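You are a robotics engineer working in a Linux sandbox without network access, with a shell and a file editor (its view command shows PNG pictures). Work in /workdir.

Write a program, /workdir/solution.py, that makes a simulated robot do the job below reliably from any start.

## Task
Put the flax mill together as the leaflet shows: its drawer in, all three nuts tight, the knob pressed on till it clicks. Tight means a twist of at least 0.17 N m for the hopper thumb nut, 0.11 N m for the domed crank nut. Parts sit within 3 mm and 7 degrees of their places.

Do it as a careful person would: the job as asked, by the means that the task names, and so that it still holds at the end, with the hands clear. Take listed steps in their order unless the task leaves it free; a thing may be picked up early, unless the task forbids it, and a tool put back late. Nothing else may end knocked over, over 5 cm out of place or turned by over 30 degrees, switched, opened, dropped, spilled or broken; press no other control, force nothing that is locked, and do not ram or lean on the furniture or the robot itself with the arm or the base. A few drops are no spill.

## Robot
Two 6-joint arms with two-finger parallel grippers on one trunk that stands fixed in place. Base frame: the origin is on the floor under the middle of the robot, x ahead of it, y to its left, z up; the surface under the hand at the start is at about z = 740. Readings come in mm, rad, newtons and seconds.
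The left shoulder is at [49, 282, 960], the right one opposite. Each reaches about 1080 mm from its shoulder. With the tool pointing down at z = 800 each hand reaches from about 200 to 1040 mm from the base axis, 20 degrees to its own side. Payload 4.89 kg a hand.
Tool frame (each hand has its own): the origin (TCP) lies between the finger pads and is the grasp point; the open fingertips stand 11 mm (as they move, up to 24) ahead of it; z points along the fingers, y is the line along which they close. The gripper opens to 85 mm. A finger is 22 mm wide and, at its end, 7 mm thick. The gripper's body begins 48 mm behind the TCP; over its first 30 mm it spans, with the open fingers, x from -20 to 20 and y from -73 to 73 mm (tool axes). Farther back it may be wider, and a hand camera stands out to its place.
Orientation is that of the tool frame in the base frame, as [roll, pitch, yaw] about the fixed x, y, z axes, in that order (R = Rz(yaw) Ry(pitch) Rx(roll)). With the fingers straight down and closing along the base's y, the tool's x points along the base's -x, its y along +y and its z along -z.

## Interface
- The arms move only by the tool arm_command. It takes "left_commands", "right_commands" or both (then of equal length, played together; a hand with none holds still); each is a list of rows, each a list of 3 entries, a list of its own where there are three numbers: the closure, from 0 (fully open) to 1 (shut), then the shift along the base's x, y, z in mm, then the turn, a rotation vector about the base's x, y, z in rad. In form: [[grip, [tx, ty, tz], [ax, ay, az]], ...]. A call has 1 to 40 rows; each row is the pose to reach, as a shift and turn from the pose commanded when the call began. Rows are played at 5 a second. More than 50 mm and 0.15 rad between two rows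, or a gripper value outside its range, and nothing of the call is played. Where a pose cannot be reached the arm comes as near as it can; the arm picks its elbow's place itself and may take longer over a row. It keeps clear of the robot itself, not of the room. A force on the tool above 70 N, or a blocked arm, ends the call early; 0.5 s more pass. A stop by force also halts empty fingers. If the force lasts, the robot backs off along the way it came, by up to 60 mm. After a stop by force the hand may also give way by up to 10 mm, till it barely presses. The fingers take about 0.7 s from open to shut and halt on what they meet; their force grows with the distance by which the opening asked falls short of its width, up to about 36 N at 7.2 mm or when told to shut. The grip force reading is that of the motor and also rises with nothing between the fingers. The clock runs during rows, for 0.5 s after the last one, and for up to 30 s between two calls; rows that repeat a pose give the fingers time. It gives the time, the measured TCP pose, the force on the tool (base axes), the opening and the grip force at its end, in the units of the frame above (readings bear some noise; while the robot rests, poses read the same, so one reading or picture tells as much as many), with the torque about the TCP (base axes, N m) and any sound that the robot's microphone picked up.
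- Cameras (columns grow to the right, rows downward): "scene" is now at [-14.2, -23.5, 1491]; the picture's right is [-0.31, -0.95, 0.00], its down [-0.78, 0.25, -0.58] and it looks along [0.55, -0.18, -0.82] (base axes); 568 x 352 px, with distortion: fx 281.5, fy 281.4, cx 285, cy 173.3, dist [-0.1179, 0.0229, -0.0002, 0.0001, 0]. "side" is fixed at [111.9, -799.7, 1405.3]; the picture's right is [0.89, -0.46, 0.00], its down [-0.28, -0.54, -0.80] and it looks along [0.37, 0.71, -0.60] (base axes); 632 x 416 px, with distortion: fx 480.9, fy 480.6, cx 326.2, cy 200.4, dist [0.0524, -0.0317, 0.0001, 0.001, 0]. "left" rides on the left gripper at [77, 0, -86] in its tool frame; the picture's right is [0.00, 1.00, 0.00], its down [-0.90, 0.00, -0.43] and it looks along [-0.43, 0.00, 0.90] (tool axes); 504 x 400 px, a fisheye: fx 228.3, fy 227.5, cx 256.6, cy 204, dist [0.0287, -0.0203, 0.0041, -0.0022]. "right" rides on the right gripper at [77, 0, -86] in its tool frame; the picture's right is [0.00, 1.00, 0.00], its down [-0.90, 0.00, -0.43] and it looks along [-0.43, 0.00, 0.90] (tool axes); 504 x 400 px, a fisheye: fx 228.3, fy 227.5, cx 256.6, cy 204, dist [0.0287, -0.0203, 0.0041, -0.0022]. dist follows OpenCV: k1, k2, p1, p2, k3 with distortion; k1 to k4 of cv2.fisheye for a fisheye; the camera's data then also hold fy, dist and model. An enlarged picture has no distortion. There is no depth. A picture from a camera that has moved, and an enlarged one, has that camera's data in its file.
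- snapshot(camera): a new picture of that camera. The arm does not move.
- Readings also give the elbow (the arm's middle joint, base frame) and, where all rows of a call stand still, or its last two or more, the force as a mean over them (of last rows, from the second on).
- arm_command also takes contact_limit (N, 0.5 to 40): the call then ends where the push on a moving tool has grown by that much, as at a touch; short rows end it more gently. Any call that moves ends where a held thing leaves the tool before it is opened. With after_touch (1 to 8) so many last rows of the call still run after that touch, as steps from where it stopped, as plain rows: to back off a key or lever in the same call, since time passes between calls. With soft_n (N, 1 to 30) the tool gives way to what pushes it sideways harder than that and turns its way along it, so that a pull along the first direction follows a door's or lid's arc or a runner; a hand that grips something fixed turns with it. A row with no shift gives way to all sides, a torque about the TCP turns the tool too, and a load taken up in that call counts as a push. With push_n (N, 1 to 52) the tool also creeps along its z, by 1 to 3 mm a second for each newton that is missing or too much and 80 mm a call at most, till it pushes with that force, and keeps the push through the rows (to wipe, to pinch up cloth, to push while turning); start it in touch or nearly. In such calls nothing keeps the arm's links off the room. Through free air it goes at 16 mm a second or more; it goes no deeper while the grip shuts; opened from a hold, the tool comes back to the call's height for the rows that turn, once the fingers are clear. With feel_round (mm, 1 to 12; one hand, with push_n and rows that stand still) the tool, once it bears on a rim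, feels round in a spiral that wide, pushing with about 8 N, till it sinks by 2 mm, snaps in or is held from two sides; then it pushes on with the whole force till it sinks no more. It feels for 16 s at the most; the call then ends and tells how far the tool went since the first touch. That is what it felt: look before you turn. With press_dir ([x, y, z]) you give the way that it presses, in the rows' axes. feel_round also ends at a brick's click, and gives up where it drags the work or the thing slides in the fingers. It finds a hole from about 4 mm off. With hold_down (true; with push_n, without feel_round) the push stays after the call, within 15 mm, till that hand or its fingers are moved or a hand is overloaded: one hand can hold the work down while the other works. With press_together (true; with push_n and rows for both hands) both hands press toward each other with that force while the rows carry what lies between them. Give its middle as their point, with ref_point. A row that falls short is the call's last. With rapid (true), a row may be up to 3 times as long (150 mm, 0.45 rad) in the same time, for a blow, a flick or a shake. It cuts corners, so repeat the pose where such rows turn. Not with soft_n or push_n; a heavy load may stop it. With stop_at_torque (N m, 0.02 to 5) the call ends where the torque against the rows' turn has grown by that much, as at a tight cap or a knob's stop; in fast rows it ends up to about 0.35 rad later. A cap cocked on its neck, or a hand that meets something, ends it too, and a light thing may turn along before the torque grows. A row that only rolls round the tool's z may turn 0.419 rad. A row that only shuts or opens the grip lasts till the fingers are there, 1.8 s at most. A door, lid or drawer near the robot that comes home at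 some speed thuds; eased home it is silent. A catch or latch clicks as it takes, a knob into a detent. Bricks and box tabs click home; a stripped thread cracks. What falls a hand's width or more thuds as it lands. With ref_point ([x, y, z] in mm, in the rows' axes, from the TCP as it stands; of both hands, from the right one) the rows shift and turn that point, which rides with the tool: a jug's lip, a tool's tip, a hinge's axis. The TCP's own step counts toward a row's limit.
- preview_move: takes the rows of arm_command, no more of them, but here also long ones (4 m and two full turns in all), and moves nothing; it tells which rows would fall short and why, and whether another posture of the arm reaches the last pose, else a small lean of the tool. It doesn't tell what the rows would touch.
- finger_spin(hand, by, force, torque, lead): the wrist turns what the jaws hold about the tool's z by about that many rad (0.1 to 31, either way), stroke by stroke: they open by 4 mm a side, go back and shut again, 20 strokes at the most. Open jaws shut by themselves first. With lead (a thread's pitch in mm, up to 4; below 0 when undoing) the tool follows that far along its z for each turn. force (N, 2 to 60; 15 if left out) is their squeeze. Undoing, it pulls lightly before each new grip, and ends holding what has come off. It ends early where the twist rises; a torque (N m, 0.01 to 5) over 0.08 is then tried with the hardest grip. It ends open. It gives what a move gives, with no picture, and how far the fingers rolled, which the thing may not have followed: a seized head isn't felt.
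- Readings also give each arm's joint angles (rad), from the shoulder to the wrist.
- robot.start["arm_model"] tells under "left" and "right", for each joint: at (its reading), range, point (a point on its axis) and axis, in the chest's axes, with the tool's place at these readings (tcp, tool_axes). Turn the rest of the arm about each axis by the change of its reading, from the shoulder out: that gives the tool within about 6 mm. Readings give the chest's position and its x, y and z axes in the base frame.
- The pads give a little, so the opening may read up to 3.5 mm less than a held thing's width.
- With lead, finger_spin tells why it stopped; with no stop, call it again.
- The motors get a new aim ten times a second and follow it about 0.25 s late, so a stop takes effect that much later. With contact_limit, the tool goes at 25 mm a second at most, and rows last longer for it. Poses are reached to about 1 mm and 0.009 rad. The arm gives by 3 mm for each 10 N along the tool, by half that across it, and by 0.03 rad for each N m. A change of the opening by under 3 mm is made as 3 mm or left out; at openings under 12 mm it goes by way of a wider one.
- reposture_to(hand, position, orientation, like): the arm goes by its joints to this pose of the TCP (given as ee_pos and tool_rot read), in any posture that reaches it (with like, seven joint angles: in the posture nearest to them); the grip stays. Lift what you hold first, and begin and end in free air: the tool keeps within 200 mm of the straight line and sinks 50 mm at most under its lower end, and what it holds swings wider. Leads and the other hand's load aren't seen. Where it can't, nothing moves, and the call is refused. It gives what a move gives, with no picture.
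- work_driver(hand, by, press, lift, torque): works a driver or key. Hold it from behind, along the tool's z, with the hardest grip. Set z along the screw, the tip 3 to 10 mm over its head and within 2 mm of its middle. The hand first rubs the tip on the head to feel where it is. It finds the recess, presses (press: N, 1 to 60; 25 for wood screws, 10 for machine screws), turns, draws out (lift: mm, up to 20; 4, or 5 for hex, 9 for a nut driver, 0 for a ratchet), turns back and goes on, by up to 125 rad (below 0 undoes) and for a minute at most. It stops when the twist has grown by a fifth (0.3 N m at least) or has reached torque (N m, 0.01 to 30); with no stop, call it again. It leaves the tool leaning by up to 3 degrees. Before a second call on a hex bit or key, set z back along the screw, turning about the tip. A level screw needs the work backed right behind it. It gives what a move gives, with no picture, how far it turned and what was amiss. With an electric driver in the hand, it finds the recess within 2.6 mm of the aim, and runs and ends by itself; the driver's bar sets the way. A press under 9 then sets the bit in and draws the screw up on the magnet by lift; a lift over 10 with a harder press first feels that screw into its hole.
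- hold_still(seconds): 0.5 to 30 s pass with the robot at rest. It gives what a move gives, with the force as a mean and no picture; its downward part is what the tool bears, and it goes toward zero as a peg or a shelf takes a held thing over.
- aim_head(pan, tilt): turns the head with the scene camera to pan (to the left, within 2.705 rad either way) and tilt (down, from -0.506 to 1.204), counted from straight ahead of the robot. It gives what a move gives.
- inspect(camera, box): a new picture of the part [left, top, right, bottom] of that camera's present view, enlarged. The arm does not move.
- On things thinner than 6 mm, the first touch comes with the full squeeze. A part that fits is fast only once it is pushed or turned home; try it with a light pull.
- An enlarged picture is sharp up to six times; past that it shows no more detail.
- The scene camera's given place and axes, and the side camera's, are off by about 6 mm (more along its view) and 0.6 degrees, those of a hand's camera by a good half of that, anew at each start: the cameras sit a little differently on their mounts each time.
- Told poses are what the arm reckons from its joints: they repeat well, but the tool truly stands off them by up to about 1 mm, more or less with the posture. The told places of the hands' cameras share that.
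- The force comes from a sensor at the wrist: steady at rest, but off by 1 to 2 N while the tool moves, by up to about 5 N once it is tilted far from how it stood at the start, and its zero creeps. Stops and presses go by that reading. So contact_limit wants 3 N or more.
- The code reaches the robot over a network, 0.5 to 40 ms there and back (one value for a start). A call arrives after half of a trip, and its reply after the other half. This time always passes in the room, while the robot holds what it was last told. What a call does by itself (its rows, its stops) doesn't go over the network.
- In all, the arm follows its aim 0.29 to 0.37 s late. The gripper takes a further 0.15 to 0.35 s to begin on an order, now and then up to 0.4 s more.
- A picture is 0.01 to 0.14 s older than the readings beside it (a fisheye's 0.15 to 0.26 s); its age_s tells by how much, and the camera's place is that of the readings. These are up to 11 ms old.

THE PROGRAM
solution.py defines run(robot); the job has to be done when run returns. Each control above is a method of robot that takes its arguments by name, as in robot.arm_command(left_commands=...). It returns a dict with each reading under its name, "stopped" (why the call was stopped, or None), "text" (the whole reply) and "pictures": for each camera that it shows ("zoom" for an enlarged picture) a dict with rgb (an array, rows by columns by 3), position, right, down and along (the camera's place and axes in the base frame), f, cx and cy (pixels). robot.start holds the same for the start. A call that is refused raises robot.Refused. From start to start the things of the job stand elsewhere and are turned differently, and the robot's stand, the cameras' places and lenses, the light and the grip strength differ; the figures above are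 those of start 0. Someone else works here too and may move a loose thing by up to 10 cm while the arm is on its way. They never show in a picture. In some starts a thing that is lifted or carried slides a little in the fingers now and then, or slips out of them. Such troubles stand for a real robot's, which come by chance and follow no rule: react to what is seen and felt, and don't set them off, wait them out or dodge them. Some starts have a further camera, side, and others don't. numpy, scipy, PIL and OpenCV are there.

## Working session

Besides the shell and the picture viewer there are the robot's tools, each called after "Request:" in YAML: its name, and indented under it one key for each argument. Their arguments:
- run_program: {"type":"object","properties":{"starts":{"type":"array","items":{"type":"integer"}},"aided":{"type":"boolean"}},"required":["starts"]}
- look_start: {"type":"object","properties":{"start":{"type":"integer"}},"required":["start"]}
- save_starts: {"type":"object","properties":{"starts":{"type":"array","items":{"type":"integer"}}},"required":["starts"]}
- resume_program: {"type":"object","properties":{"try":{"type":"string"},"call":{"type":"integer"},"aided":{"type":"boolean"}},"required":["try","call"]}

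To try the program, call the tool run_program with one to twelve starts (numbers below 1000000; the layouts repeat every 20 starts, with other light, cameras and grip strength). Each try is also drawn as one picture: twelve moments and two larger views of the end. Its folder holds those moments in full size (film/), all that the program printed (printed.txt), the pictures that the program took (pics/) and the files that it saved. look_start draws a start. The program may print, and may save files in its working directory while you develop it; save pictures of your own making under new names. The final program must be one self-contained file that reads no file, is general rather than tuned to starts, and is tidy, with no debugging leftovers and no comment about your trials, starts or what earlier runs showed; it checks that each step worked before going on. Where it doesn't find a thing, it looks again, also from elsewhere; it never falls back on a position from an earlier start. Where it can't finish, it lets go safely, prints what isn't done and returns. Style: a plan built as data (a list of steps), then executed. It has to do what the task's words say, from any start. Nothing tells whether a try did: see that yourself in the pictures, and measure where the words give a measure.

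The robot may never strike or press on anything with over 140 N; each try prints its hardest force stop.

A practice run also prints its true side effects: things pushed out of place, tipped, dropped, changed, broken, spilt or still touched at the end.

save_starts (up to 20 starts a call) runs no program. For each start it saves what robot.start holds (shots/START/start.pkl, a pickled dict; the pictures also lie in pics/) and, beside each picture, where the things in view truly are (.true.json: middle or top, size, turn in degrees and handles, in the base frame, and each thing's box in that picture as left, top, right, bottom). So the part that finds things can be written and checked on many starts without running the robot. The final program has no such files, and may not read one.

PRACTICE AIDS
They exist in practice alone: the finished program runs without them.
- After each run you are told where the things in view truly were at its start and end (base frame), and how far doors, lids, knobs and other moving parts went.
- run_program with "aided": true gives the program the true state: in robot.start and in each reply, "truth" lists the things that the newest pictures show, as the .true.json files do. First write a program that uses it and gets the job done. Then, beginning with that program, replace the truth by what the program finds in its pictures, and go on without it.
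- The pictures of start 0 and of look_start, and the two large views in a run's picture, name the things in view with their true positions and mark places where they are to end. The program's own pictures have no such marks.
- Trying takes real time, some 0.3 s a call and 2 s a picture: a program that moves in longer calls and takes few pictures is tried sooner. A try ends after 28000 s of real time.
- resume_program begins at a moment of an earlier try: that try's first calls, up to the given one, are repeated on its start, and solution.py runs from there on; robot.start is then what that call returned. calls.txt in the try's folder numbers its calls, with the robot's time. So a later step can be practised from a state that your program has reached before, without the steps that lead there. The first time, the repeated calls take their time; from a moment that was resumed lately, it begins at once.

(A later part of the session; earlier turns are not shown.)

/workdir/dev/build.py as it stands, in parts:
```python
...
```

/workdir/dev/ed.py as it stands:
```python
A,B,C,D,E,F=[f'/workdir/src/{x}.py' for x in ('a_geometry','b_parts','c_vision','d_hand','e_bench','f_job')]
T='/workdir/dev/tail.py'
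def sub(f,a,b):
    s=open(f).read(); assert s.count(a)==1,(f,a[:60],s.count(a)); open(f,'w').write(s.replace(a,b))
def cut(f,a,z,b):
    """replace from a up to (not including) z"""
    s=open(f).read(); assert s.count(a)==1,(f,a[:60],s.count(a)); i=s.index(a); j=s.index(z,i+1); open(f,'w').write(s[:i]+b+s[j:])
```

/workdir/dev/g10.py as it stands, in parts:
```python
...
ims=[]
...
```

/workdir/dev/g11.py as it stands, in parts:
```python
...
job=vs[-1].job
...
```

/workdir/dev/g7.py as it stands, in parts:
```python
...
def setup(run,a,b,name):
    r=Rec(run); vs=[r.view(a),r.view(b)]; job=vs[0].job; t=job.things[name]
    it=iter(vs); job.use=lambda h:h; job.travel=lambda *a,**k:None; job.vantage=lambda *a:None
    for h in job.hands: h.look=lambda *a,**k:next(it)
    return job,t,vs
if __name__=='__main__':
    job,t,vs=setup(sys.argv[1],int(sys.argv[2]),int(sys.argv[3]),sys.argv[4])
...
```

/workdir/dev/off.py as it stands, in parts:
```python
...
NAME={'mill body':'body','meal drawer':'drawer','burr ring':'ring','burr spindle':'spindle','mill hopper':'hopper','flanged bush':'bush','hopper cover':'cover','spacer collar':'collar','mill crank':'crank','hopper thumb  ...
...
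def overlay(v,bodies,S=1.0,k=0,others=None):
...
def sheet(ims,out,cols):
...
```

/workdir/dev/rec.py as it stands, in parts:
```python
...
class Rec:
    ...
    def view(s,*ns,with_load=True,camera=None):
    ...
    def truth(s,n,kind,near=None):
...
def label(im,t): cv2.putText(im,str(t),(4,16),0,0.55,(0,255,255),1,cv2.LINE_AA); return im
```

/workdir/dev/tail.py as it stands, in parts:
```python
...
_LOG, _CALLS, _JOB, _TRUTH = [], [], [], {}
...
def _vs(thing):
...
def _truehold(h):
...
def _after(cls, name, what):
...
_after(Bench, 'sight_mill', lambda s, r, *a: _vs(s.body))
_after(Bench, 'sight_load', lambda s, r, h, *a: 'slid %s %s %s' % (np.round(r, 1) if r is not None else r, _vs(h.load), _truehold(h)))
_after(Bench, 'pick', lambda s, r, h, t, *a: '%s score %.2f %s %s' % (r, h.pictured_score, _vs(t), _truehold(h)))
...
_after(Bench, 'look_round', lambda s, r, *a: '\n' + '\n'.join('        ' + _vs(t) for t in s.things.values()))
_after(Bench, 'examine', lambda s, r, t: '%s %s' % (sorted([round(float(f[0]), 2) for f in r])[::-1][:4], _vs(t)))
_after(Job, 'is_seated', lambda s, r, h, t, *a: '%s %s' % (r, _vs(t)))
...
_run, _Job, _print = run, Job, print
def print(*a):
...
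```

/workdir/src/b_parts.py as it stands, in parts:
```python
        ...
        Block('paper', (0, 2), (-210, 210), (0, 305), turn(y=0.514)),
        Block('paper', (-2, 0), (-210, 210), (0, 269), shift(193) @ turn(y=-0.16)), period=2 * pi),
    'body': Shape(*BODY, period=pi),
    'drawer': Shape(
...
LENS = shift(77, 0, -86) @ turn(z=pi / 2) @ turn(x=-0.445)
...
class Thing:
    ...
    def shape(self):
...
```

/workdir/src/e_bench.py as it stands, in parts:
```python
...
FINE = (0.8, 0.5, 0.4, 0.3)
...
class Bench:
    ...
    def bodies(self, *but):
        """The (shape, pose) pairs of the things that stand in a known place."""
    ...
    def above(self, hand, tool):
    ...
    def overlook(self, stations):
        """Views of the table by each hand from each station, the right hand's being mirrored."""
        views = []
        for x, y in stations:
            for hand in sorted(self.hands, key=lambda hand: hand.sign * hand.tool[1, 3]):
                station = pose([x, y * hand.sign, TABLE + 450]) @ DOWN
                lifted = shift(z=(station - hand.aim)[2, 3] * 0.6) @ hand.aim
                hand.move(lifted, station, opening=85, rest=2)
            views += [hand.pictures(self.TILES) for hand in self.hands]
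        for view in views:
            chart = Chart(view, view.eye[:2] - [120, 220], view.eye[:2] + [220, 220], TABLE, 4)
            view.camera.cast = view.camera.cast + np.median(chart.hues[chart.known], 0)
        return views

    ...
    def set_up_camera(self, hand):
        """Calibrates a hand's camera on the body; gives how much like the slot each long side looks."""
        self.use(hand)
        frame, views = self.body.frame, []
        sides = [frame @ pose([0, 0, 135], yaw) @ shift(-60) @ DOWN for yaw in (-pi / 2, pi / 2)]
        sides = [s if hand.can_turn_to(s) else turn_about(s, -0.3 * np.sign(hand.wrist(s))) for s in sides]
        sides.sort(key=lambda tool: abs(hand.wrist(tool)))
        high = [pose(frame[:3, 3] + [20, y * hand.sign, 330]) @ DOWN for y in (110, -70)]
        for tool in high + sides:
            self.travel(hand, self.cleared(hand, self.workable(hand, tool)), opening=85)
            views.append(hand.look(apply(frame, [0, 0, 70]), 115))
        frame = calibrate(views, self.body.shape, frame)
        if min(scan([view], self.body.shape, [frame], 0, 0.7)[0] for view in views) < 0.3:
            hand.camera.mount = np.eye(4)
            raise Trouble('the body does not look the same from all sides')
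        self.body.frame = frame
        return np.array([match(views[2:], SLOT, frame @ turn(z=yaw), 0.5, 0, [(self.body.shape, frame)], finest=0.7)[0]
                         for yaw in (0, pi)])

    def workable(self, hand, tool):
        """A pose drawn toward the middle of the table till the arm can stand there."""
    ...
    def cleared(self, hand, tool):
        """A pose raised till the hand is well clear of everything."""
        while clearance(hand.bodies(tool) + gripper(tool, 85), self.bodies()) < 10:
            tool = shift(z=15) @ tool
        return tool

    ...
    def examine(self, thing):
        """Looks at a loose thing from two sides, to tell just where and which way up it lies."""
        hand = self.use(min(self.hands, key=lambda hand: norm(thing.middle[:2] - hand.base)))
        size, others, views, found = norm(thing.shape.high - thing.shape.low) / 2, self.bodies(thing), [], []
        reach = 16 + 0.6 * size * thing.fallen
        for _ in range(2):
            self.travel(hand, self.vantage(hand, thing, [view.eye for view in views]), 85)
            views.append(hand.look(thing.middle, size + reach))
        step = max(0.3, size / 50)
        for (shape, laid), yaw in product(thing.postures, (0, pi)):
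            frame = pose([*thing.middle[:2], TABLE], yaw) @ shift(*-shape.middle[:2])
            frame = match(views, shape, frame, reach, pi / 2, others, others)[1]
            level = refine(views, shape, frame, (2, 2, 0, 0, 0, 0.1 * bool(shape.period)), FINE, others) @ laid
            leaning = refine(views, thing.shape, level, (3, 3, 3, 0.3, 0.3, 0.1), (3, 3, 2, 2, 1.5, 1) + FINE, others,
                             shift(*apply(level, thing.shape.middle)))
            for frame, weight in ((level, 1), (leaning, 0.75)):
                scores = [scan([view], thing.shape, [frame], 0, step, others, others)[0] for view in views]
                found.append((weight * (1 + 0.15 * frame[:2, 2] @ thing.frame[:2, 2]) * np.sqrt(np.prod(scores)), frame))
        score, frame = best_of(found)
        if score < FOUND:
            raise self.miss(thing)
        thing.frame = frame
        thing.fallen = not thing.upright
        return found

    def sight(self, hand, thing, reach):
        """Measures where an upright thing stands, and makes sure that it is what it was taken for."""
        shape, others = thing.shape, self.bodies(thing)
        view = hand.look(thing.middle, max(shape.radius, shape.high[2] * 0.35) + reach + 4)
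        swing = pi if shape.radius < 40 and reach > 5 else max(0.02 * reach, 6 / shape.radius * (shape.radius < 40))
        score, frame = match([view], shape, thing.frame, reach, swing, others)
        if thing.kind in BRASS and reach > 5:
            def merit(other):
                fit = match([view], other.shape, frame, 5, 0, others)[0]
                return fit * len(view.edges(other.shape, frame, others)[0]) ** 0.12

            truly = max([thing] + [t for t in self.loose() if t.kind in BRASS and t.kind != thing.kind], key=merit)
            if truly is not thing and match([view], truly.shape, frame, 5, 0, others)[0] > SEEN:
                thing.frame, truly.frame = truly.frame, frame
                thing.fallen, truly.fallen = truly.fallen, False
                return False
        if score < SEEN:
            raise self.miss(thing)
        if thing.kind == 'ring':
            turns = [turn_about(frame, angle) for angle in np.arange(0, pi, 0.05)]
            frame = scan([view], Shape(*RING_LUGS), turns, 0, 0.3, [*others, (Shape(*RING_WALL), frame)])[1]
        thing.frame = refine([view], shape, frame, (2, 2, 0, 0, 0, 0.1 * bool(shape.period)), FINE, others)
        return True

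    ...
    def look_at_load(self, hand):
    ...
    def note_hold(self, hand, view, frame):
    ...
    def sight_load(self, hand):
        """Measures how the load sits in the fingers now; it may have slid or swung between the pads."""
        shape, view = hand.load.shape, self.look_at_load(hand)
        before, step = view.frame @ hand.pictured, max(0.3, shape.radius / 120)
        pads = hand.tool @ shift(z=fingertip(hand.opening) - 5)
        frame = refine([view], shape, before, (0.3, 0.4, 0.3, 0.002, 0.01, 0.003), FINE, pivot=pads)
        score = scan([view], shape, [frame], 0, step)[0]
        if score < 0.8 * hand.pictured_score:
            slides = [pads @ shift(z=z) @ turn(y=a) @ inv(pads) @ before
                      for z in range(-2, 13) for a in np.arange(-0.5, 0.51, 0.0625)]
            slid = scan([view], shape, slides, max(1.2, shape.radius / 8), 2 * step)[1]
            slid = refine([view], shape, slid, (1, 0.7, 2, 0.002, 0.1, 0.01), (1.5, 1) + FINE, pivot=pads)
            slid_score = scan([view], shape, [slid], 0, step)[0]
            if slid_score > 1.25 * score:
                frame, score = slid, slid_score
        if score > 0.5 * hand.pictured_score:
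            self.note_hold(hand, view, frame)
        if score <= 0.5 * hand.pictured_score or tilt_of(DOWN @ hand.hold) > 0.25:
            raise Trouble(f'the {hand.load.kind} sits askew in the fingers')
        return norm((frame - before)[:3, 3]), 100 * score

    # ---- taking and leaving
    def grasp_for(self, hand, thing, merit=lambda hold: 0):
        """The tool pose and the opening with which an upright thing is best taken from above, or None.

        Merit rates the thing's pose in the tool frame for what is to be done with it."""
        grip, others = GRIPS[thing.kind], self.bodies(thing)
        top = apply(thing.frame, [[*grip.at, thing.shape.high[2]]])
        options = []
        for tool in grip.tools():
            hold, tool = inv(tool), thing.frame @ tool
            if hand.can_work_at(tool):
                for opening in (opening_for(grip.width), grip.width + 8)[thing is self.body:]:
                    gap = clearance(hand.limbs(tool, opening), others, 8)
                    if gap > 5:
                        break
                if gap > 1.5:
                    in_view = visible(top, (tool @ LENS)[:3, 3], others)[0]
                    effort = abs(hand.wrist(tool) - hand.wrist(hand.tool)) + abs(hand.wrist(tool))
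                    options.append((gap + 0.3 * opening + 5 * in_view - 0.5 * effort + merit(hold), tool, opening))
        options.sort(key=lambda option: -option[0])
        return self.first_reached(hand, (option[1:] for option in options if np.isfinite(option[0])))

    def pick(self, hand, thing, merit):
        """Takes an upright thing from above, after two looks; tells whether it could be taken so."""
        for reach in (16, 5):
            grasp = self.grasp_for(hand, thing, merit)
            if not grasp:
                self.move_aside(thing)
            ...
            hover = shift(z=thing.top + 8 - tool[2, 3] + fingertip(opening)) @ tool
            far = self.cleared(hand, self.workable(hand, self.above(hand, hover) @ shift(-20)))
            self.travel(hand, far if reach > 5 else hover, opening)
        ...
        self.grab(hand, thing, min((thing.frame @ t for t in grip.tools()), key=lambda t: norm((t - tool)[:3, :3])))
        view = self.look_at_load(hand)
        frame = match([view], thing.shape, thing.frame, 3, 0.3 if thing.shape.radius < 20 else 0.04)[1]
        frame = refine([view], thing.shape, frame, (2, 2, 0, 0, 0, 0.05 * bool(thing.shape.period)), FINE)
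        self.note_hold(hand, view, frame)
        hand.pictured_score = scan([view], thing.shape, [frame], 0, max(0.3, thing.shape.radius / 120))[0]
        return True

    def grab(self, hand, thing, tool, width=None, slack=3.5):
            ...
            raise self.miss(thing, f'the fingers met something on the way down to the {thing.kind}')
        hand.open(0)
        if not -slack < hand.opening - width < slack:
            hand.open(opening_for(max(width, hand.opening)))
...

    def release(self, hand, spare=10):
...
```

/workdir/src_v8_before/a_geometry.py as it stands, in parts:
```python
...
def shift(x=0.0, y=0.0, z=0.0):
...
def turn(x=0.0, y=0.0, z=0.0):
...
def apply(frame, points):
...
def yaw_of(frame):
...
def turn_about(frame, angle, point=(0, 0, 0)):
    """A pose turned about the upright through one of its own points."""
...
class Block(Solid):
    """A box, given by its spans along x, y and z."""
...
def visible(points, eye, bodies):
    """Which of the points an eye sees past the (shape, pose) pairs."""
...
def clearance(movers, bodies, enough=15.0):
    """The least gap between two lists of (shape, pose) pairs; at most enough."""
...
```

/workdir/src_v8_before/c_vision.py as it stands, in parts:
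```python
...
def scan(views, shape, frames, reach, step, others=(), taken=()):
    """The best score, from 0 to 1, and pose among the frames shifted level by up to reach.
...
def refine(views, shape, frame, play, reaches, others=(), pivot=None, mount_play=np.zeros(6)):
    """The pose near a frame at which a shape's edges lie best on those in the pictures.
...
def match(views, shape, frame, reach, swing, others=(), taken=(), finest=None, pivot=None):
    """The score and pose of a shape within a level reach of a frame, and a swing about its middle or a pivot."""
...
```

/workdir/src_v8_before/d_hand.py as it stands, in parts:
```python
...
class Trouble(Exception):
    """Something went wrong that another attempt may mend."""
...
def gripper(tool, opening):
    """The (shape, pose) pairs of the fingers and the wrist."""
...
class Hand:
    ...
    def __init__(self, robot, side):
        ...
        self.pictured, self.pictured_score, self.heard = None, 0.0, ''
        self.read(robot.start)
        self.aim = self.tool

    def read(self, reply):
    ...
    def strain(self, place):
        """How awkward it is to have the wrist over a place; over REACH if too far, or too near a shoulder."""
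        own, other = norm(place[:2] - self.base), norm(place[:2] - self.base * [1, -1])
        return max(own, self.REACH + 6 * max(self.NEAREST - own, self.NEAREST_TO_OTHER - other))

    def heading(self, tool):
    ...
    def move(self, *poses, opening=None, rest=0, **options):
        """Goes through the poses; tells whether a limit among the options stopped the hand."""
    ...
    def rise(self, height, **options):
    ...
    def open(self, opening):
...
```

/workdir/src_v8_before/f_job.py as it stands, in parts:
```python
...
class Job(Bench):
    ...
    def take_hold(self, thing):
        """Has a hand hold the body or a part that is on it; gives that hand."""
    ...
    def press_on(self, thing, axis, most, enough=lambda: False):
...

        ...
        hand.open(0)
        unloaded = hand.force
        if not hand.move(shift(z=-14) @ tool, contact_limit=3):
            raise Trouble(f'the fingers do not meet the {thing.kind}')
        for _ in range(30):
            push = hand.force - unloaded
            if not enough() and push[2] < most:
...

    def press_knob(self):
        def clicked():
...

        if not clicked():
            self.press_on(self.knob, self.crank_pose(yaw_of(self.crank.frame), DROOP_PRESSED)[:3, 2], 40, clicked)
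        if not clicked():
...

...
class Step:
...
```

View /workdir/pics/g7.png

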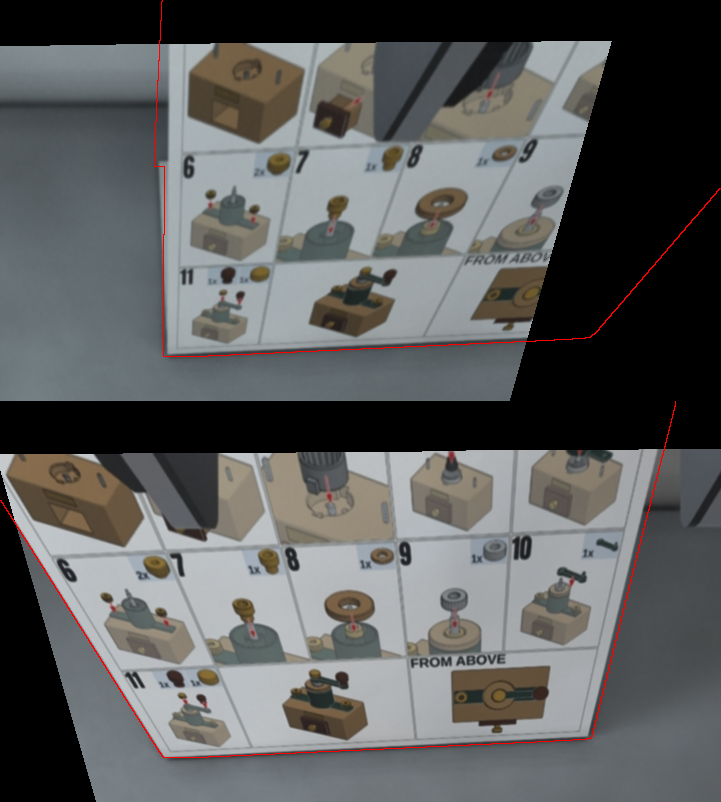

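```bash
cd /workdir/dev; for a in "51 160 166" "53 345 351" "54 140 146" "55 114 120" "57 276 282"; do set -- $a; echo "== $1"; python3 lg.py 032_start$1 $2 $3 | cut -c1-150 | tail -4; done; python3 - <<'EOF'
from rec import *
for run,n,kind in (('51',166,'hopper'),('53',351,'thumb nut'),('54',146,'hopper'),('55',120,'ring'),('57',282,'cover')):
    r=Rec('032_start'+run); last={}
    for m in range(1,n+60):
        if m in r.calls:
            for x in r.calls[m][4].get('truth') or []:
                if NAME.get(x['name'])==kind:
                    k=tuple(np.round(np.array(x['centre'])/4)*4); last.setdefault(k,[m,m])[1]=m
    print(run,kind,[(tuple(int(a) for a in k),v) for k,v in last.items() if k[2]<775][:6])
EOF
```

```text
== 51
#165 t202 pick>travel L8 [701.6 350.1 816.3] y43 o69.9 F[-0.3 1.2 -0.2]
#166 t202 pick>sight PIC l
      match hopper 0.04 moved [-4.4 -6. 0.]
PRINT Trying to put the hopper on: the hopper is not where it was.
== 53
#350 t545 pick>travel R12 [400.7 -262.9 785.4] y15 o36.8 F[0.3 -0.1 -0.7]
#351 t545 pick>sight PIC r
      match thumb nut 0.01 moved [5. 4.5 0.]
PRINT Trying to start the second thumb nut: the thumb nut is not where it was.
== 54
#145 t182 pick>travel L8 [540.8 309.7 816.2] y64 o69.9 F[-0.5 1.3 -0.3]
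#146 t182 pick>sight PIC l
      match hopper 0.04 moved [1.3 -9.8 0.]
PRINT Trying to put the hopper on: the hopper is not where it was.
== 55
#119 t151 pick>travel R8 [448.1 84.7 790.2] y65 o56.8 F[-0.3 0.4 -0.2]
#120 t151 pick>sight PIC r
      match ring 0.04 moved [6.8 -2.4 0.]
PRINT Trying to seat the burr ring: the ring is not where it was.
== 57
#281 t504 pick>travel R9 [568.3 -213.1 772.5] y15 o72.2 F[-0.1 -0.2 0.1]
#282 t504 pick>sight PIC r
      match cover 0.01 moved [3.2 5.2 0.]
PRINT Trying to put the cover on: the cover is not where it was.
51 hopper [((704, 348, 768), [1, 164]), ((664, 292, 768), [165, 225])]
53 thumb nut [((400, -264, 748), [1, 349]), ((584, 136, 748), [1, 88]), ((680, 200, 764), [89, 90]), ((680, 200, 748), [91, 297]), ((388, -180, 748), [350, 350]), ((388, -176, 748), [351, 351])]
54 hopper [((540, 312, 768), [1, 144]), ((592, 312, 768), [145, 205])]
55 ring [((448, 84, 752), [1, 118]), ((512, 60, 752), [119, 179])]
57 cover [((568, -212, 744), [1, 280]), ((528, -288, 744), [281, 341])]
```

```bash
cd /workdir/dev; python3 lg.py 032_start55 150 245 | grep -v -E "overlook|^        " | cut -c1-200 | head -70
```

```text
   = find_mill True MB 248
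   = look_round
STEP 3 seat the burr ring
#154 t202 park>travel L10 [399.6 500.3 1089.6] y-0 o85.3 F[0. 0.4 0.3]
#156 t205 is_seated>travel R10 [532.7 -62.8 897.5] y60 o84.7 F[-0.4 0.5 -0.4]
#157 t205 is_seated PIC r
      match ring 0.04 moved [-1.9 -2.1 0.]
#159 t209 is_seated>travel R13 [532.8 -62.9 898.] y-30 o84.7 F[-0.2 0.3 -0.1]
#160 t209 is_seated PIC r
      match ring 0.03 moved [-3.5 2.9 0.]
   = is_seated False ring [510.6 59. 740.] y-88.0 t0.0 ERR [0.6 -1. 0.] y-88.0 tt0
#162 t212 move_aside>examine>park>travel R11 [399.7 -499.6 1089.7] y-0 o84.7 F[-0.6 0.4 -0.3]
#164 t215 move_aside>examine>travel L13 [510.4 58.7 897.9] y-60 o85.3 F[0. 0.4 0.8]
#165 t215 move_aside>examine PIC l
#167 t220 move_aside>examine>travel L21 [510.6 59. 898.2] y90 o85.3 F[-0.2 -0.3 0.6]
#168 t220 move_aside>examine PIC l
   = examine [0.39, 0.39, 0.29, 0.29] ring [510.8 59.3 740.] y-180.0 t0.0 ERR [0.8 -0.7 -0.] y0.0 tt0
#170 t247 park>travel L11 [399.4 500.1 1089.9] y0 o85.3 F[0. -0.2 0.5]
#173 t251 pick>travel R16 [520.9 76.8 872.4] y60 o56.8 F[-0.9 0. -0.4]
#174 t251 pick>sight PIC r
      match ring 0.48 moved [-1.1 0.2 0.]
   = sight True ring [509.7 59.4 740.] y178.1 t0.0 ERR [-0.3 -0.6 -0.] y-1.9 tt0
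#177 t255 pick>travel R10 [509.2 59.3 789.7] y58 o56.8 F[-0.5 0.3 -0.3]
#178 t255 pick>sight PIC r
      match ring 0.54 moved [-0.6 -0. 0.]
   = sight True ring [509.2 59.3 740.] y-39.4 t0.0 ERR [-0.8 -0.7 -0.] y-39.4 tt0
#180 t257 pick>grab R4 [509.1 59.2 775.7] y65 o56.8 F[-0.8 0.3 -0.2] contact=5
#181 t259 pick>grab>open R1 [509.1 59.2 775.7] y65 o43.2 F[-0.4 0.1 -0.2]
#182 t259 pick>look_at_load PIC r
      match ring 0.14 moved [0.2 0.2 0.]
   = pick True score 0.14 ring [509.3 59.4 740.] y-33.8 t0.0 ERR [-0.7 -0.6 -0.] y-33.8 tt0 HOLD [-1.2 -0.4 24.7]
#184 t263 inspect_host>travel R12 [532.3 -63.4 897.4] y65 o43.2 F[-0.8 0. -1.4]
#185 t263 inspect_host>sight_mill PIC r
      match mill 0.38 moved [-0.6 0.6 0.]
      match mill 0.38 moved [-0.5 0.5 0.]
   = sight_mill body [532. -62.3 740.] y-33.6 t0.0 ERR [-0. -0.3 0.] y0.4 tt0
   = inspect_host body [532.1 -62.2 740.] y-33.6 t0.0 ERR [0.1 -0.2 -0.] y0.4 tt0
#187 t266 lower R6 [531.6 -62.1 864.7] y66 o43.2 F[-0.5 -0.2 -1.5]
#188 t266 lower>sight_load>look_at_load PIC r
   = sight_load slid [0.3 42.9] ring [531.6 -62.1 829.3] y-33.3 t0.2 ERR [-0.4 -0.1 0.3] y-33.3 tt0 HOLD [-0.3 -0.2 24.7]
#190 t268 lower R4 [532.6 -62.3 855.6] y66 o43.2 F[-0.2 0.4 0.] contact=5 STOP 4 (right): TOUCH
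#192 t269 lower R4 [531.8 -62.1 857.7] y69 o43.2 F[-0.3 0.1 -1.4]
#194 t270 lower R1 [531.8 -62.2 855.4] y69 o43.2 F[-0.1 0.2 -0.7] contact=5 STOP 1 (right): TOUCH
#196 t272 lower R4 [532. -61.7 857.4] y62 o43.2 F[-0.6 0. -1.6]
#198 t273 lower R1 [532.4 -61.6 855.3] y62 o43.2 F[-0.1 0.3 -0.5] contact=5 STOP 1 (right): TOUCH
#200 t281 lower R3 [529.8 -64.4 854.6] y61 o42.3 F[-0.6 0.3 -1.3] push_n=6 feel_ro=3 the right tool went since the first touch: [-2.6, -3.0, -0.6] | STOP 3 (right): it sank and bears again, or is held
#202 t282 lower>rise R1 [530. -64.7 854.4] y61 o42.3 F[-0.5 0.2 -0.3] contact=5 STOP 1 (right): TOUCH
#204 t284 inspect_host>travel R6 [532.2 -61.8 896.9] y66 o42.3 F[-0.9 -0.1 -1.7]
#205 t284 inspect_host>sight_mill PIC r
      match mill 0.38 moved [0. 0. 0.]
      match mill 0.38 moved [0. 0. 0.]
   = sight_mill body [532. -62.2 740.] y-33.6 t0.0 ERR [-0. -1.2 0.] y0.4 tt0
   = inspect_host body [532. -62.1 740.] y-33.6 t0.0 ERR [0. -1.1 -0.] y0.4 tt0
#207 t287 lower R6 [532.3 -61.8 864.2] y66 o42.3 F[-0.7 0.1 -1.2]
#208 t287 lower>sight_load>look_at_load PIC r
   = sight_load slid [0.3 26.3] ring [532.2 -61.8 829.1] y-33.6 t0.2 ERR [-0.8 0.2 -0.9] y-38.6 tt0 HOLD [-0.2 -0.6 23.2]
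#210 t289 lower R4 [532.3 -61.7 854.3] y66 o42.3 F[-0.4 0.2 1.] contact=5 STOP 4 (right): TOUCH
#212 t290 lower R4 [531.7 -62.6 856.3] y70 o42.3 F[-0.7 0.2 -2.]
#214 t291 lower R1 [532.2 -62.5 854.3] y70 o42.3 F[-0.6 0.6 0.4] contact=5 STOP 1 (right): TOUCH
#216 t293 lower R4 [532.1 -62.8 856.3] y62 o42.3 F[-0.8 0.2 -1.9]
#218 t294 lower R1 [532. -62.7 854.3] y62 o42.3 F[-0.8 0.2 0.4] contact=5 STOP 1 (right): TOUCH
#220 t306 lower R3 [533.5 -71.7 853.8] y62 o42.3 F[3. 1. 1.5] push_n=6 feel_ro=3 the right tool went since the first touch: [1.4, -9.1, -0.4]
#222 t307 lower>rise R1 [533.5 -71.8 853.7] y62 o42.3 F[2.1 0.2 -0.1] contact=5 STOP 1 (right): TOUCH
#224 t309 inspect_host>travel R6 [530.7 -62.9 897.1] y66 o42.3 F[-0.9 -0.1 -1.4]
#225 t309 inspect_host>sight_mill PIC r
      match mill 0.37 moved [0.1 0.5 0.]
      match mill 0.37 moved [0.1 0.5 0.]
   = sight_mill body [532. -61.8 740.] y-33.7 t0.0 ERR [0. -0.8 0.] y0.3 tt0
   = inspect_host body [532.1 -61.7 740.] y-33.6 t0.0 ERR [0.1 -0.7 0.] y0.4 tt0
#227 t312 lower R6 [531.1 -62.1 863.6] y66 o42.3 F[-0.7 0. -1.5]
```

```bash
cd /workdir/dev; grep -a -h -E "= (sight|pick) True.* ring " ../runs/02[07]_*/log.txt ../runs/029*/log.txt ../runs/03[12]_*/log.txt | sed -E 's/.*= (sight|pick) True( score [0-9.]+)?.*ERR \[[^]]*\] y([-0-9.]+).*/\1\2 \3/' | tr '\n' ';' | sed 's/sight //g; s/pick score/P/g' | fold -w 200; cat > r1.py <<'EOF'
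from rec import *
r=Rec('032_start55'); ims=[]
for n in (174,178,182):
    v=r.view(n,with_load=False); F=r.truth(n,'ring'); ims.append(label(cv2.resize(overlay(v,[]),(400,400),interpolation=cv2.INTER_AREA),n))
sheet(ims,'/workdir/pics/g7.png',3)
EOF
python3 r1.py
```

```text
24.7;28.8;P 0.33 26.2;-0.5;-0.1;P 0.50 0.4;0.6;0.6;P 0.55 1.2;0.3;0.1;P 0.45 -0.0;-1.2;0.3;P 0.45 -1.5;-0.3;1.8;P 0.45 0.7;0.0;0.5;P 0.37 -0.0;0.9;0.2;P 0.51 1.0;1.5;0.6;P 0.42 -1.0;-1.1;-0.7;P 0.42 0
.3;-0.2;1.5;P 0.43 0.5;-0.1;-0.6;P 0.37 -1.4;1.2;1.5;P 0.55 1.4;28.9;38.5;P 0.35 41.4;-0.4;-0.8;P 0.47 2.0;0.7;1.0;P 0.52 0.5;0.9;1.1;P 0.55 -1.4;0.0;0.5;P 0.42 0.9;2.0;-0.4;P 0.49 0.9;1.2;1.0;P 0.43 
0.3;-0.1;0.0;P 0.37 1.8;0.6;0.9;P 0.39 -0.0;0.9;-0.5;P 0.50 -2.0;-13.0;-12.9;P 0.52 -13.5;0.1;-0.4;P 0.32 1.5;0.3;0.3;P 0.40 -1.4;-0.3;0.0;P 0.50 -1.5;0.8;-0.5;P 0.43 0.6;-1.5;-0.6;P 0.55 -1.9;0.2;-0.
4;P 0.35 1.6;-0.8;-0.3;P 0.41 -0.1;0.9;0.7;P 0.45 -0.0;0.3;-1.9;P 0.43 -2.1;0.6;0.1;P 0.47 -0.6;-1.0;-1.3;P 0.50 -1.8;-1.7;-1.5;P 0.50 -1.3;0.1;-1.5;P 0.45 -0.2;1.0;0.4;P 0.42 1.1;1.2;1.1;P 0.48 1.2;1
.0;-0.2;P 0.45 0.6;-1.1;-1.9;-39.4;P 0.14 -33.8;-0.9;-2.3;P 0.51 -1.7;0.0;-1.0;P 0.47 -1.4;0.5;-1.9;P 0.47 1.5;0.9;0.1;P 0.45 1.6;
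```

View /workdir/pics/g7.png

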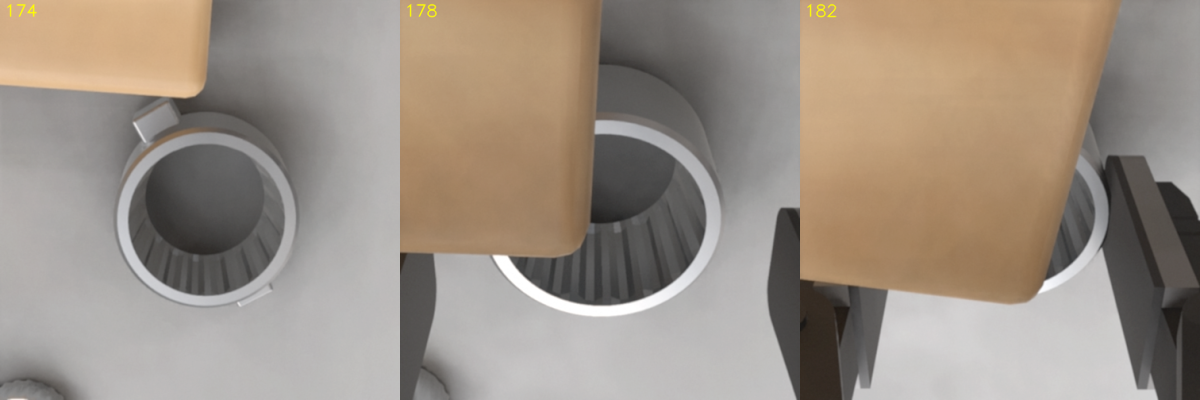

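```bash
cd /workdir/runs; grep -a -B2 -E "= sight True ring .*ERR \[[^]]*\] y(24.7|28.9|-13.0)" 02[07]_*/log.txt 029*/log.txt 03[12]_*/log.txt | cut -c1-170; grep -c RING_LUGS 020_start0/solution.py 027_start22/solution.py
```

```text
020_start13/log.txt-#106 t201 pick>sight PIC l [208, 114, 307, 212]
020_start13/log.txt-      match ring 0.38 moved [-0.8  0.3  0. ]
020_start13/log.txt:   = sight True ring [420.6 150.  740. ] y-69.3 t0.0 ERR [0.6 0.  0. ] y24.7 tt0
--
027_start25/log.txt-#142 t279 pick>sight PIC l [209, 115, 305, 211]
027_start25/log.txt-      match ring 0.40 moved [ 0.5 -0.3  0. ]
027_start25/log.txt:   = sight True ring [319.9 279.3 740. ] y-60.1 t0.0 ERR [-1.1  0.3  0. ] y28.9 tt0
--
029_start12/log.txt-#883 t1634 _run>drop>pick>sight PIC l [207, 112, 308, 213]
029_start12/log.txt-      match ring 0.45 moved [-0.  -0.3  0. ]
029_start12/log.txt:   = sight True ring [492.  428.8 740. ] y-45.0 t0.0 ERR [127.  227.8   0. ] y-13.0 tt0 (old)
020_start0/solution.py:0
027_start22/solution.py:0
```

```bash
cd /workdir/dev; cat > e83.py <<'EOF'
from ed import *
sub(B, """        Block('paper', (-2, 0), (-210, 210), (0, 269), shift(193) @ turn(y=-0.16)), period=2 * pi),""",
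"""        Block('paper', (-2, 0), (-210, 210), (0, 269), shift(193) @ turn(y=-0.16)),
        Block('paper', (2, 191), (-210, 210), (0, 2)), period=2 * pi),""")
sub(D, """        \"\"\"How awkward it is to have the wrist over a place; over REACH if too far, or too near a shoulder.\"\"\"
        own, other = norm(place[:2] - self.base), norm(place[:2] - self.base * [1, -1])
        return max(own, self.REACH + 6 * max(self.NEAREST - own, self.NEAREST_TO_OTHER - other))
""", """        \"\"\"How awkward it is to have the wrist over a place; over REACH if too far, too high or too near a shoulder.\"\"\"
        own, other = norm(place[:2] - self.base), norm(place[:2] - self.base * [1, -1])
        stretch = max(place[2] - self.shoulder[2], 180) ** 2 / 1500 - 22
        return max(own + stretch, self.REACH + 6 * max(self.NEAREST - own, self.NEAREST_TO_OTHER - other))
""")
sub(E, "lifted = shift(z=(station - hand.aim)[2, 3] * 0.6) @ hand.aim", "lifted = self.workable(hand, shift(z=(station - hand.aim)[2, 3] * 0.6) @ hand.aim)")
sub(E, """        \"\"\"A pose raised till the hand is well clear of everything.\"\"\"
        while clearance(hand.bodies(tool) + gripper(tool, 85), self.bodies()) < 10:
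            tool = shift(z=15) @ tool
""", """        \"\"\"A workable pose, raised till the hand is well clear of everything.\"\"\"
        tool = self.workable(hand, tool)
        while clearance(hand.bodies(tool) + gripper(tool, 85), self.bodies()) < 10:
            tool = self.workable(hand, shift(z=15) @ tool)
""")
sub(E, "self.cleared(hand, self.workable(hand, tool)), opening=85)", "self.cleared(hand, tool), opening=85)")
sub(E, "far = self.cleared(hand, self.workable(hand, self.above(hand, hover) @ shift(-20)))", "far = self.cleared(hand, self.above(hand, hover) @ shift(-20))")
sub(E, """        if thing.kind == 'ring':
            turns = [turn_about(frame, angle) for angle in np.arange(0, pi, 0.05)]
""", """        if thing.kind == 'ring':
            angles = np.arange(0, pi, 0.05) if reach > 5 else [yaw_of(thing.frame) - yaw_of(frame)]
            turns = [turn_about(frame, angle) for angle in angles]
""")
sub(E, """        top = apply(thing.frame, [[*grip.at, thing.shape.high[2]]])
        options = []
""", """        points, options = apply(thing.frame, thing.shape.points[::7]), []
""")
sub(E, "in_view = visible(top, (tool @ LENS)[:3, 3], others)[0]", "in_view = visible(points, (tool @ LENS)[:3, 3], others).mean()")
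sub(E, "5 * in_view", "8 * in_view")
sub(E, """        view = self.look_at_load(hand)
        frame = match([view], thing.shape, thing.frame, 3, 0.3 if thing.shape.radius < 20 else 0.04)[1]
        frame = refine([view], thing.shape, frame, (2, 2, 0, 0, 0, 0.05 * bool(thing.shape.period)), FINE)
        self.note_hold(hand, view, frame)
        hand.pictured_score = scan([view], thing.shape, [frame], 0, max(0.3, thing.shape.radius / 120))[0]
""", """        shape, view, others = thing.shape, self.look_at_load(hand), self.bodies()
        frame = match([view], shape, thing.frame, 3, 0.3 if shape.radius < 20 else 0.04, others)[1]
        frame = refine([view], shape, frame, (2, 2, 0, 0, 0, 0.05 * bool(shape.period)), FINE, others)
        self.note_hold(hand, view, frame)
        hand.pictured_score = scan([view], shape, [frame], 0, max(0.3, shape.radius / 120), others)[0]
""")
sub(E, """        hand.open(0)
        if not -slack""", """        hand.unloaded = hand.force
        hand.open(0)
        if not -slack""")
sub(D, """        self.read(robot.start)
        self.aim = self.tool
""", """        self.read(robot.start)
        self.aim, self.unloaded = self.tool, self.force
""")
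sub(F, """        unloaded = hand.force
        if not hand.move(shift(z=-14)""", """        hand.unloaded = hand.force
        if not hand.move(shift(z=-14)""")
sub(F, "push = hand.force - unloaded", "push = hand.force - hand.unloaded")
sub(F, """    def press_knob(self):""", """    def holds_fast(self, thing):
        \"\"\"Tries a part with a light pull, too short to draw it off its pin.\"\"\"
        hand, pulls = self.take_hold(thing), [0.0]
        while len(pulls) < 7 and max(pulls) < 2.5:
            hand.rise(2, contact_limit=5, rest=2)
            pulls.append((hand.unloaded - hand.force)[2])
        hand.rise(2 - 2 * len(pulls), contact_limit=5)
        self.release(hand)
        return max(pulls) >= 2.5

    def press_knob(self):""")
sub(F, """        if not clicked():
            raise Trouble('the knob did not click')""", """        if not (clicked() or self.holds_fast(self.knob)):
            raise Trouble('the knob did not click')""")
EOF
python3 e83.py; cat > x_pull.py <<'EOF'

def pull(job):
    for h in job.hands:
        h.aim = h.tool
        h.unloaded = h.force
    _print('fast', job.holds_fast(job.knob), [c[4]['right_ft_force'] for c in _CALLS[-18:] if c[1] == 'arm_command'])
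    _print([[(x['centre'][2], x.get('tilt')) for x in c[4]['truth'] if x['name'] in ('crank knob', 'mill crank')] for c in _CALLS[-18:] if c[1] == 'arm_command'])


PLAN = PLAN[:18] + [Step('pull', pull)] + PLAN[18:]
ATTEMPTS = 1
EOF
python3 build.py resume=032_start51:18 extra=x_pull.py
```

```text
resume 032_start51 call 515
```

Request:
resume_program:
  try: "032_start51"
  call: 515
  aided: true

```text
start 51: the program ran to its end; ended at 961 s after 73 calls; force stops 0; side effects: none; picture: runs/036_start51/film.png
truly, at the start (base frame, mm): mill body middle [589.0, 89.0, 789.0], turned 76.0 degrees; burr ring middle [506.0, -81.0, 751.0], turned -93.0 degrees; burr spindle middle [695.0, 12.0, 792.0], turned 123.0 degrees; mill hopper middle [703.0, 349.0, 766.0], turned -137.0 degrees; flanged bush middle [705.0, -84.0, 751.0], turned 92.0 degrees; hopper cover middle [481.0, -188.0, 744.0], turned -154.0 degrees; spacer collar middle [646.0, 214.0, 745.0], turned 19.0 degrees; mill crank middle [741.0, -307.0, 752.0], turned -68.0 degrees; meal drawer middle [464.0, 267.0, 761.0], turned 15.0 degrees; hopper thumb nut middle [442.0, -85.0, 747.0], turned -153.0 degrees; hopper thumb nut middle [447.0, 74.0, 747.0], turned 22.0 degrees; domed crank nut middle [584.0, -231.0, 749.0], turned 174.0 degrees; crank knob middle [415.0, -318.0, 756.0], turned 116.0 degrees; leaflet middle [912.0, 68.0, 873.0], turned -85.0 degrees
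truly, at the end (base frame, mm): mill body middle [586.0, 90.0, 789.0], turned 76.0 degrees; burr ring middle [586.0, 89.0, 819.0], turned -104.0 degrees; burr spindle middle [586.0, 90.0, 861.0], turned 77.0 degrees; mill hopper middle [586.0, 90.0, 846.0], turned -103.0 degrees; flanged bush middle [586.0, 90.0, 871.0], turned 109.0 degrees; hopper cover middle [586.0, 90.0, 876.0], turned -137.0 degrees; spacer collar middle [586.0, 91.0, 888.0], turned 2.0 degrees; mill crank middle [593.0, 127.0, 903.0], turned 78.0 degrees; meal drawer middle [606.0, 85.0, 773.0], turned 76.0 degrees; hopper thumb nut middle [602.0, 154.0, 833.0], turned -156.0 degrees; hopper thumb nut middle [570.0, 25.0, 833.0], turned -65.0 degrees; domed crank nut middle [586.0, 91.0, 911.0], turned -73.0 degrees; crank knob middle [601.0, 163.0, 912.0], turned 165.0 degrees
fast False [[-1.7, 0.0, -0.1], [-1.6, -0.1, 0.2], [-1.5, -0.2, 0.0], [-1.7, -0.2, 0.1], [-1.6, -0.2, -0.1], [-1.6, 0.0, 0.1], [-1.7, 0.1, 0.0], [-1.7, 0.0, -0.1], [-1.7, -0.3, 0.0], [-1.7, -0.2, -0.1]]
[[(903.0, 4), (914.0, 4)], [(903.0, 5), (914.0, 4)], [(903.0, 4), (916.0, 4)], [(903.0, 4), (918.0, 4)], [(903.0, 4), (920.0, 4)], [(903.0, 4), (922.0, 4)], [(903.0, 4), (924.0, 4)], [(903.0, 4), (926.0, 4)], [(903.0, 5), (914.0, 4)], [(903.0, 5), (914.0, 5)]]
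last step 21 calls 588 clock 960.7 MB 167
```

```bash
cd /workdir/dev; grep -a -E "snap|holds_fast" ../runs/036_start51/log.txt | tail -12 | cut -c1-140; python3 fin.py 036
```

```text
#523 t904 pull>holds_fast>take_hold L4 [602.3 162.9 961.6] y-59 o42.1 F[ 0.3  0.4 -0.6] T[-0.04  0.04  0.03] 
#525 t906 pull>holds_fast>take_hold>grab L4 [602.1 162.9 936.3] y-59 o42.1 F[0.8 0.4 0. ] T[-0.04  0.12  0.03] contact=5 
#526 t908 pull>holds_fast>take_hold>grab>open L1 [602.1 162.9 936.3] y-59 o28.1 F[0.9 0.7 0.3] T[-0.07  0.15  0.02] 
#528 t909 pull>holds_fast>rise L3 [602.1 162.9 938.1] y-59 o28.1 F[ 0.8  1.  -0.6] T[-0.12  0.12  0.03] contact=5 
#530 t911 pull>holds_fast>rise L3 [602.  162.9 940.2] y-59 o28.1 F[ 0.7  0.3 -1. ] T[-0.02  0.1   0.03] contact=5 
#532 t912 pull>holds_fast>rise L3 [602.1 162.9 942.2] y-59 o28.1 F[ 1.2  0.7 -0.6] T[-0.07  0.17  0.01] contact=5 
#534 t913 pull>holds_fast>rise L3 [602.  163.1 944. ] y-59 o28.1 F[ 1.3  0.5 -0.6] T[-0.03  0.19  0.01] contact=5 
#536 t914 pull>holds_fast>rise L3 [601.9 163.2 946.2] y-59 o28.1 F[ 0.8  0.9 -0.8] T[-0.09  0.12  0.03] contact=5 
#538 t916 pull>holds_fast>rise L3 [601.9 163.  948.1] y-59 o28.1 F[ 0.7  0.7 -1. ] T[-0.06  0.09  0.03] contact=5 
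#540 t917 pull>holds_fast>rise L1 [601.8 163.  936.4] y-59 o28.1 F[ 0.2  0.5 -0.5] T[-0.07  0.05  0.03] contact=5 
#541 t918 pull>holds_fast>release>open L1 [601.9 163.  936.3] y-59 o38.7 F[ 0.5  0.6 -0.4] T[-0.09  0.07  0.03] 
#570 t934 press_knob>press_on L1 [603.2 166.  943.2] y-59 o0.0 F[ 0.9  8.  21. ] T[ 0.02  0.09 -0.01] contact=30 heard: snap
036_start51 collar [ 1  0 -1] t5; crank [ 2  1 -6] t5 y2; knob [ 2  3 -6] t5
```

Request:
resume_program:
  try: "032_start51"
  call: 567
  aided: true

```text
start 51: the program ran to its end; ended at 1013 s after 98 calls; force stops 0; side effects: none; picture: runs/037_start51/film.png
truly, at the start (base frame, mm): mill body middle [589.0, 89.0, 789.0], turned 76.0 degrees; burr ring middle [506.0, -81.0, 751.0], turned -93.0 degrees; burr spindle middle [695.0, 12.0, 792.0], turned 123.0 degrees; mill hopper middle [703.0, 349.0, 766.0], turned -137.0 degrees; flanged bush middle [705.0, -84.0, 751.0], turned 92.0 degrees; hopper cover middle [481.0, -188.0, 744.0], turned -154.0 degrees; spacer collar middle [646.0, 214.0, 745.0], turned 19.0 degrees; mill crank middle [741.0, -307.0, 752.0], turned -68.0 degrees; meal drawer middle [464.0, 267.0, 761.0], turned 15.0 degrees; hopper thumb nut middle [442.0, -85.0, 747.0], turned -153.0 degrees; hopper thumb nut middle [447.0, 74.0, 747.0], turned 22.0 degrees; domed crank nut middle [584.0, -231.0, 749.0], turned 174.0 degrees; crank knob middle [415.0, -318.0, 756.0], turned 116.0 degrees; leaflet middle [912.0, 68.0, 873.0], turned -85.0 degrees
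truly, at the end (base frame, mm): mill body middle [586.0, 89.0, 789.0], turned 76.0 degrees; mill hopper middle [586.0, 90.0, 846.0], turned -104.0 degrees; hopper cover middle [586.0, 90.0, 876.0], turned -137.0 degrees; spacer collar middle [586.0, 91.0, 888.0], turned 3.0 degrees; mill crank middle [593.0, 127.0, 903.0], turned 78.0 degrees; meal drawer middle [606.0, 85.0, 773.0], turned 76.0 degrees; hopper thumb nut middle [602.0, 153.0, 833.0], turned -156.0 degrees; hopper thumb nut middle [570.0, 25.0, 833.0], turned -65.0 degrees; domed crank nut middle [586.0, 91.0, 911.0], turned -72.0 degrees; crank knob middle [600.0, 163.0, 913.0], turned 164.0 degrees
fast True [[-1.5, -0.2, -0.1], [-1.4, 0.2, -0.2], [-1.2, 0.1, -0.2], [-1.2, 0.2, -0.1], [-1.5, 0.1, 0.1], [-1.3, 0.4, 0.0], [-1.4, 0.1, 0.1], [-1.2, 0.3, 0.2], [-1.5, 0.3, 0.0]]
[[(901.0, 8), (909.0, 8)], [(901.0, 8), (909.0, 8)], [(901.0, 8), (909.0, 8)], [(901.0, 8), (910.0, 7)], [(902.0, 7), (910.0, 7)], [(903.0, 5), (912.0, 5)], [(904.0, 4), (914.0, 4)], [(902.0, 7), (910.0, 7)], [(901.0, 8), (909.0, 8)]]
last step 21 calls 613 clock 1012.5 MB 166
```

```bash
cd /workdir/dev; cat > e84.py <<'EOF'
from ed import *
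sub(E, """        thing.fallen = not thing.upright
        return found
""", """        thing.fallen = not thing.upright
""")
sub(E, """        return norm((frame - before)[:3, 3]), 100 * score
""", "")
sub(T, """_after(Bench, 'examine', lambda s, r, t: '%s %s' % (sorted([round(float(f[0]), 2) for f in r])[::-1][:4], _vs(t)))""",
"""_FOUND, _best_of = [[]], best_of


def best_of(found):
    _FOUND[0] = list(found)
    return _best_of(_FOUND[0])


_after(Bench, 'examine', lambda s, r, t: '%s %s' % (sorted([round(float(f[0]), 2) for f in _FOUND[0]])[::-1][:4], _vs(t)))""")
sub(T, """'slid %s %s %s' % (np.round(r, 1) if r is not None else r, _vs(h.load), _truehold(h))""", """'%s %s' % (_vs(h.load), _truehold(h))""")
sub('/workdir/dev/g7.py', """    return job,t,vs
""", """    ex=job.examine
    def examine(t):
        keep=[]; b=prog.best_of
        prog.best_of=lambda f:(keep.append(list(f)),b(keep[-1]))[1]
        try: ex(t)
        finally: prog.best_of=b
        return keep[-1]
    job.examine=examine
    return job,t,vs
""")
EOF
python3 e84.py; python3 g11.py 032_start43 473 495 collar | head -12; python3 g10.py 03112:648:collar | cut -c1-120; python3 build.py; cp -r ../src ../src_v8a
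```

```text
True True
{((526.0, -315.0, 745.0), 0)}
[ 518. -323.] 0.58 [ 526.  -315.3  740. ] y-0.0 t0.0 2
[ 526. -313.] 0.61 [ 525.6 -315.3  740. ] y-0.0 t0.0 2
[ 531. -301.] 0.62 [ 525.6 -315.2  740. ] y-0.0 t0.0 2
[ 527. -163.] 0.29 [ 541.7 -161.3  753.2] y78.3 t90.0 3
[512. -15.] 0.29 [531.  -25.9 753.2] y160.8 t90.0 4
[ 601. -169.] 0.29 [ 588.1 -167.9  753.2] y83.7 t90.0 3
[ 575. -166.] 0.29 [ 581.3 -146.9  753.2] y-95.4 t90.0 3
[521.   9.] 0.25 [536.   -5.6 753.2] y155.6 t90.0 4
[497. -71.] 0.22 [510.5 -76.1 753.2] y-176.1 t90.0 4
[ 557. -163.] 0.32 [ 555.9 -163.2  753.2] y80.5 t90.0 3
031_start12 648 collar [('0.24', 90), ('0.22', 90), ('0.18', 90), ('0.15', 0)] [[0.26, 0.3], [0.25, 0.3], [0.22, 0.27], 
```

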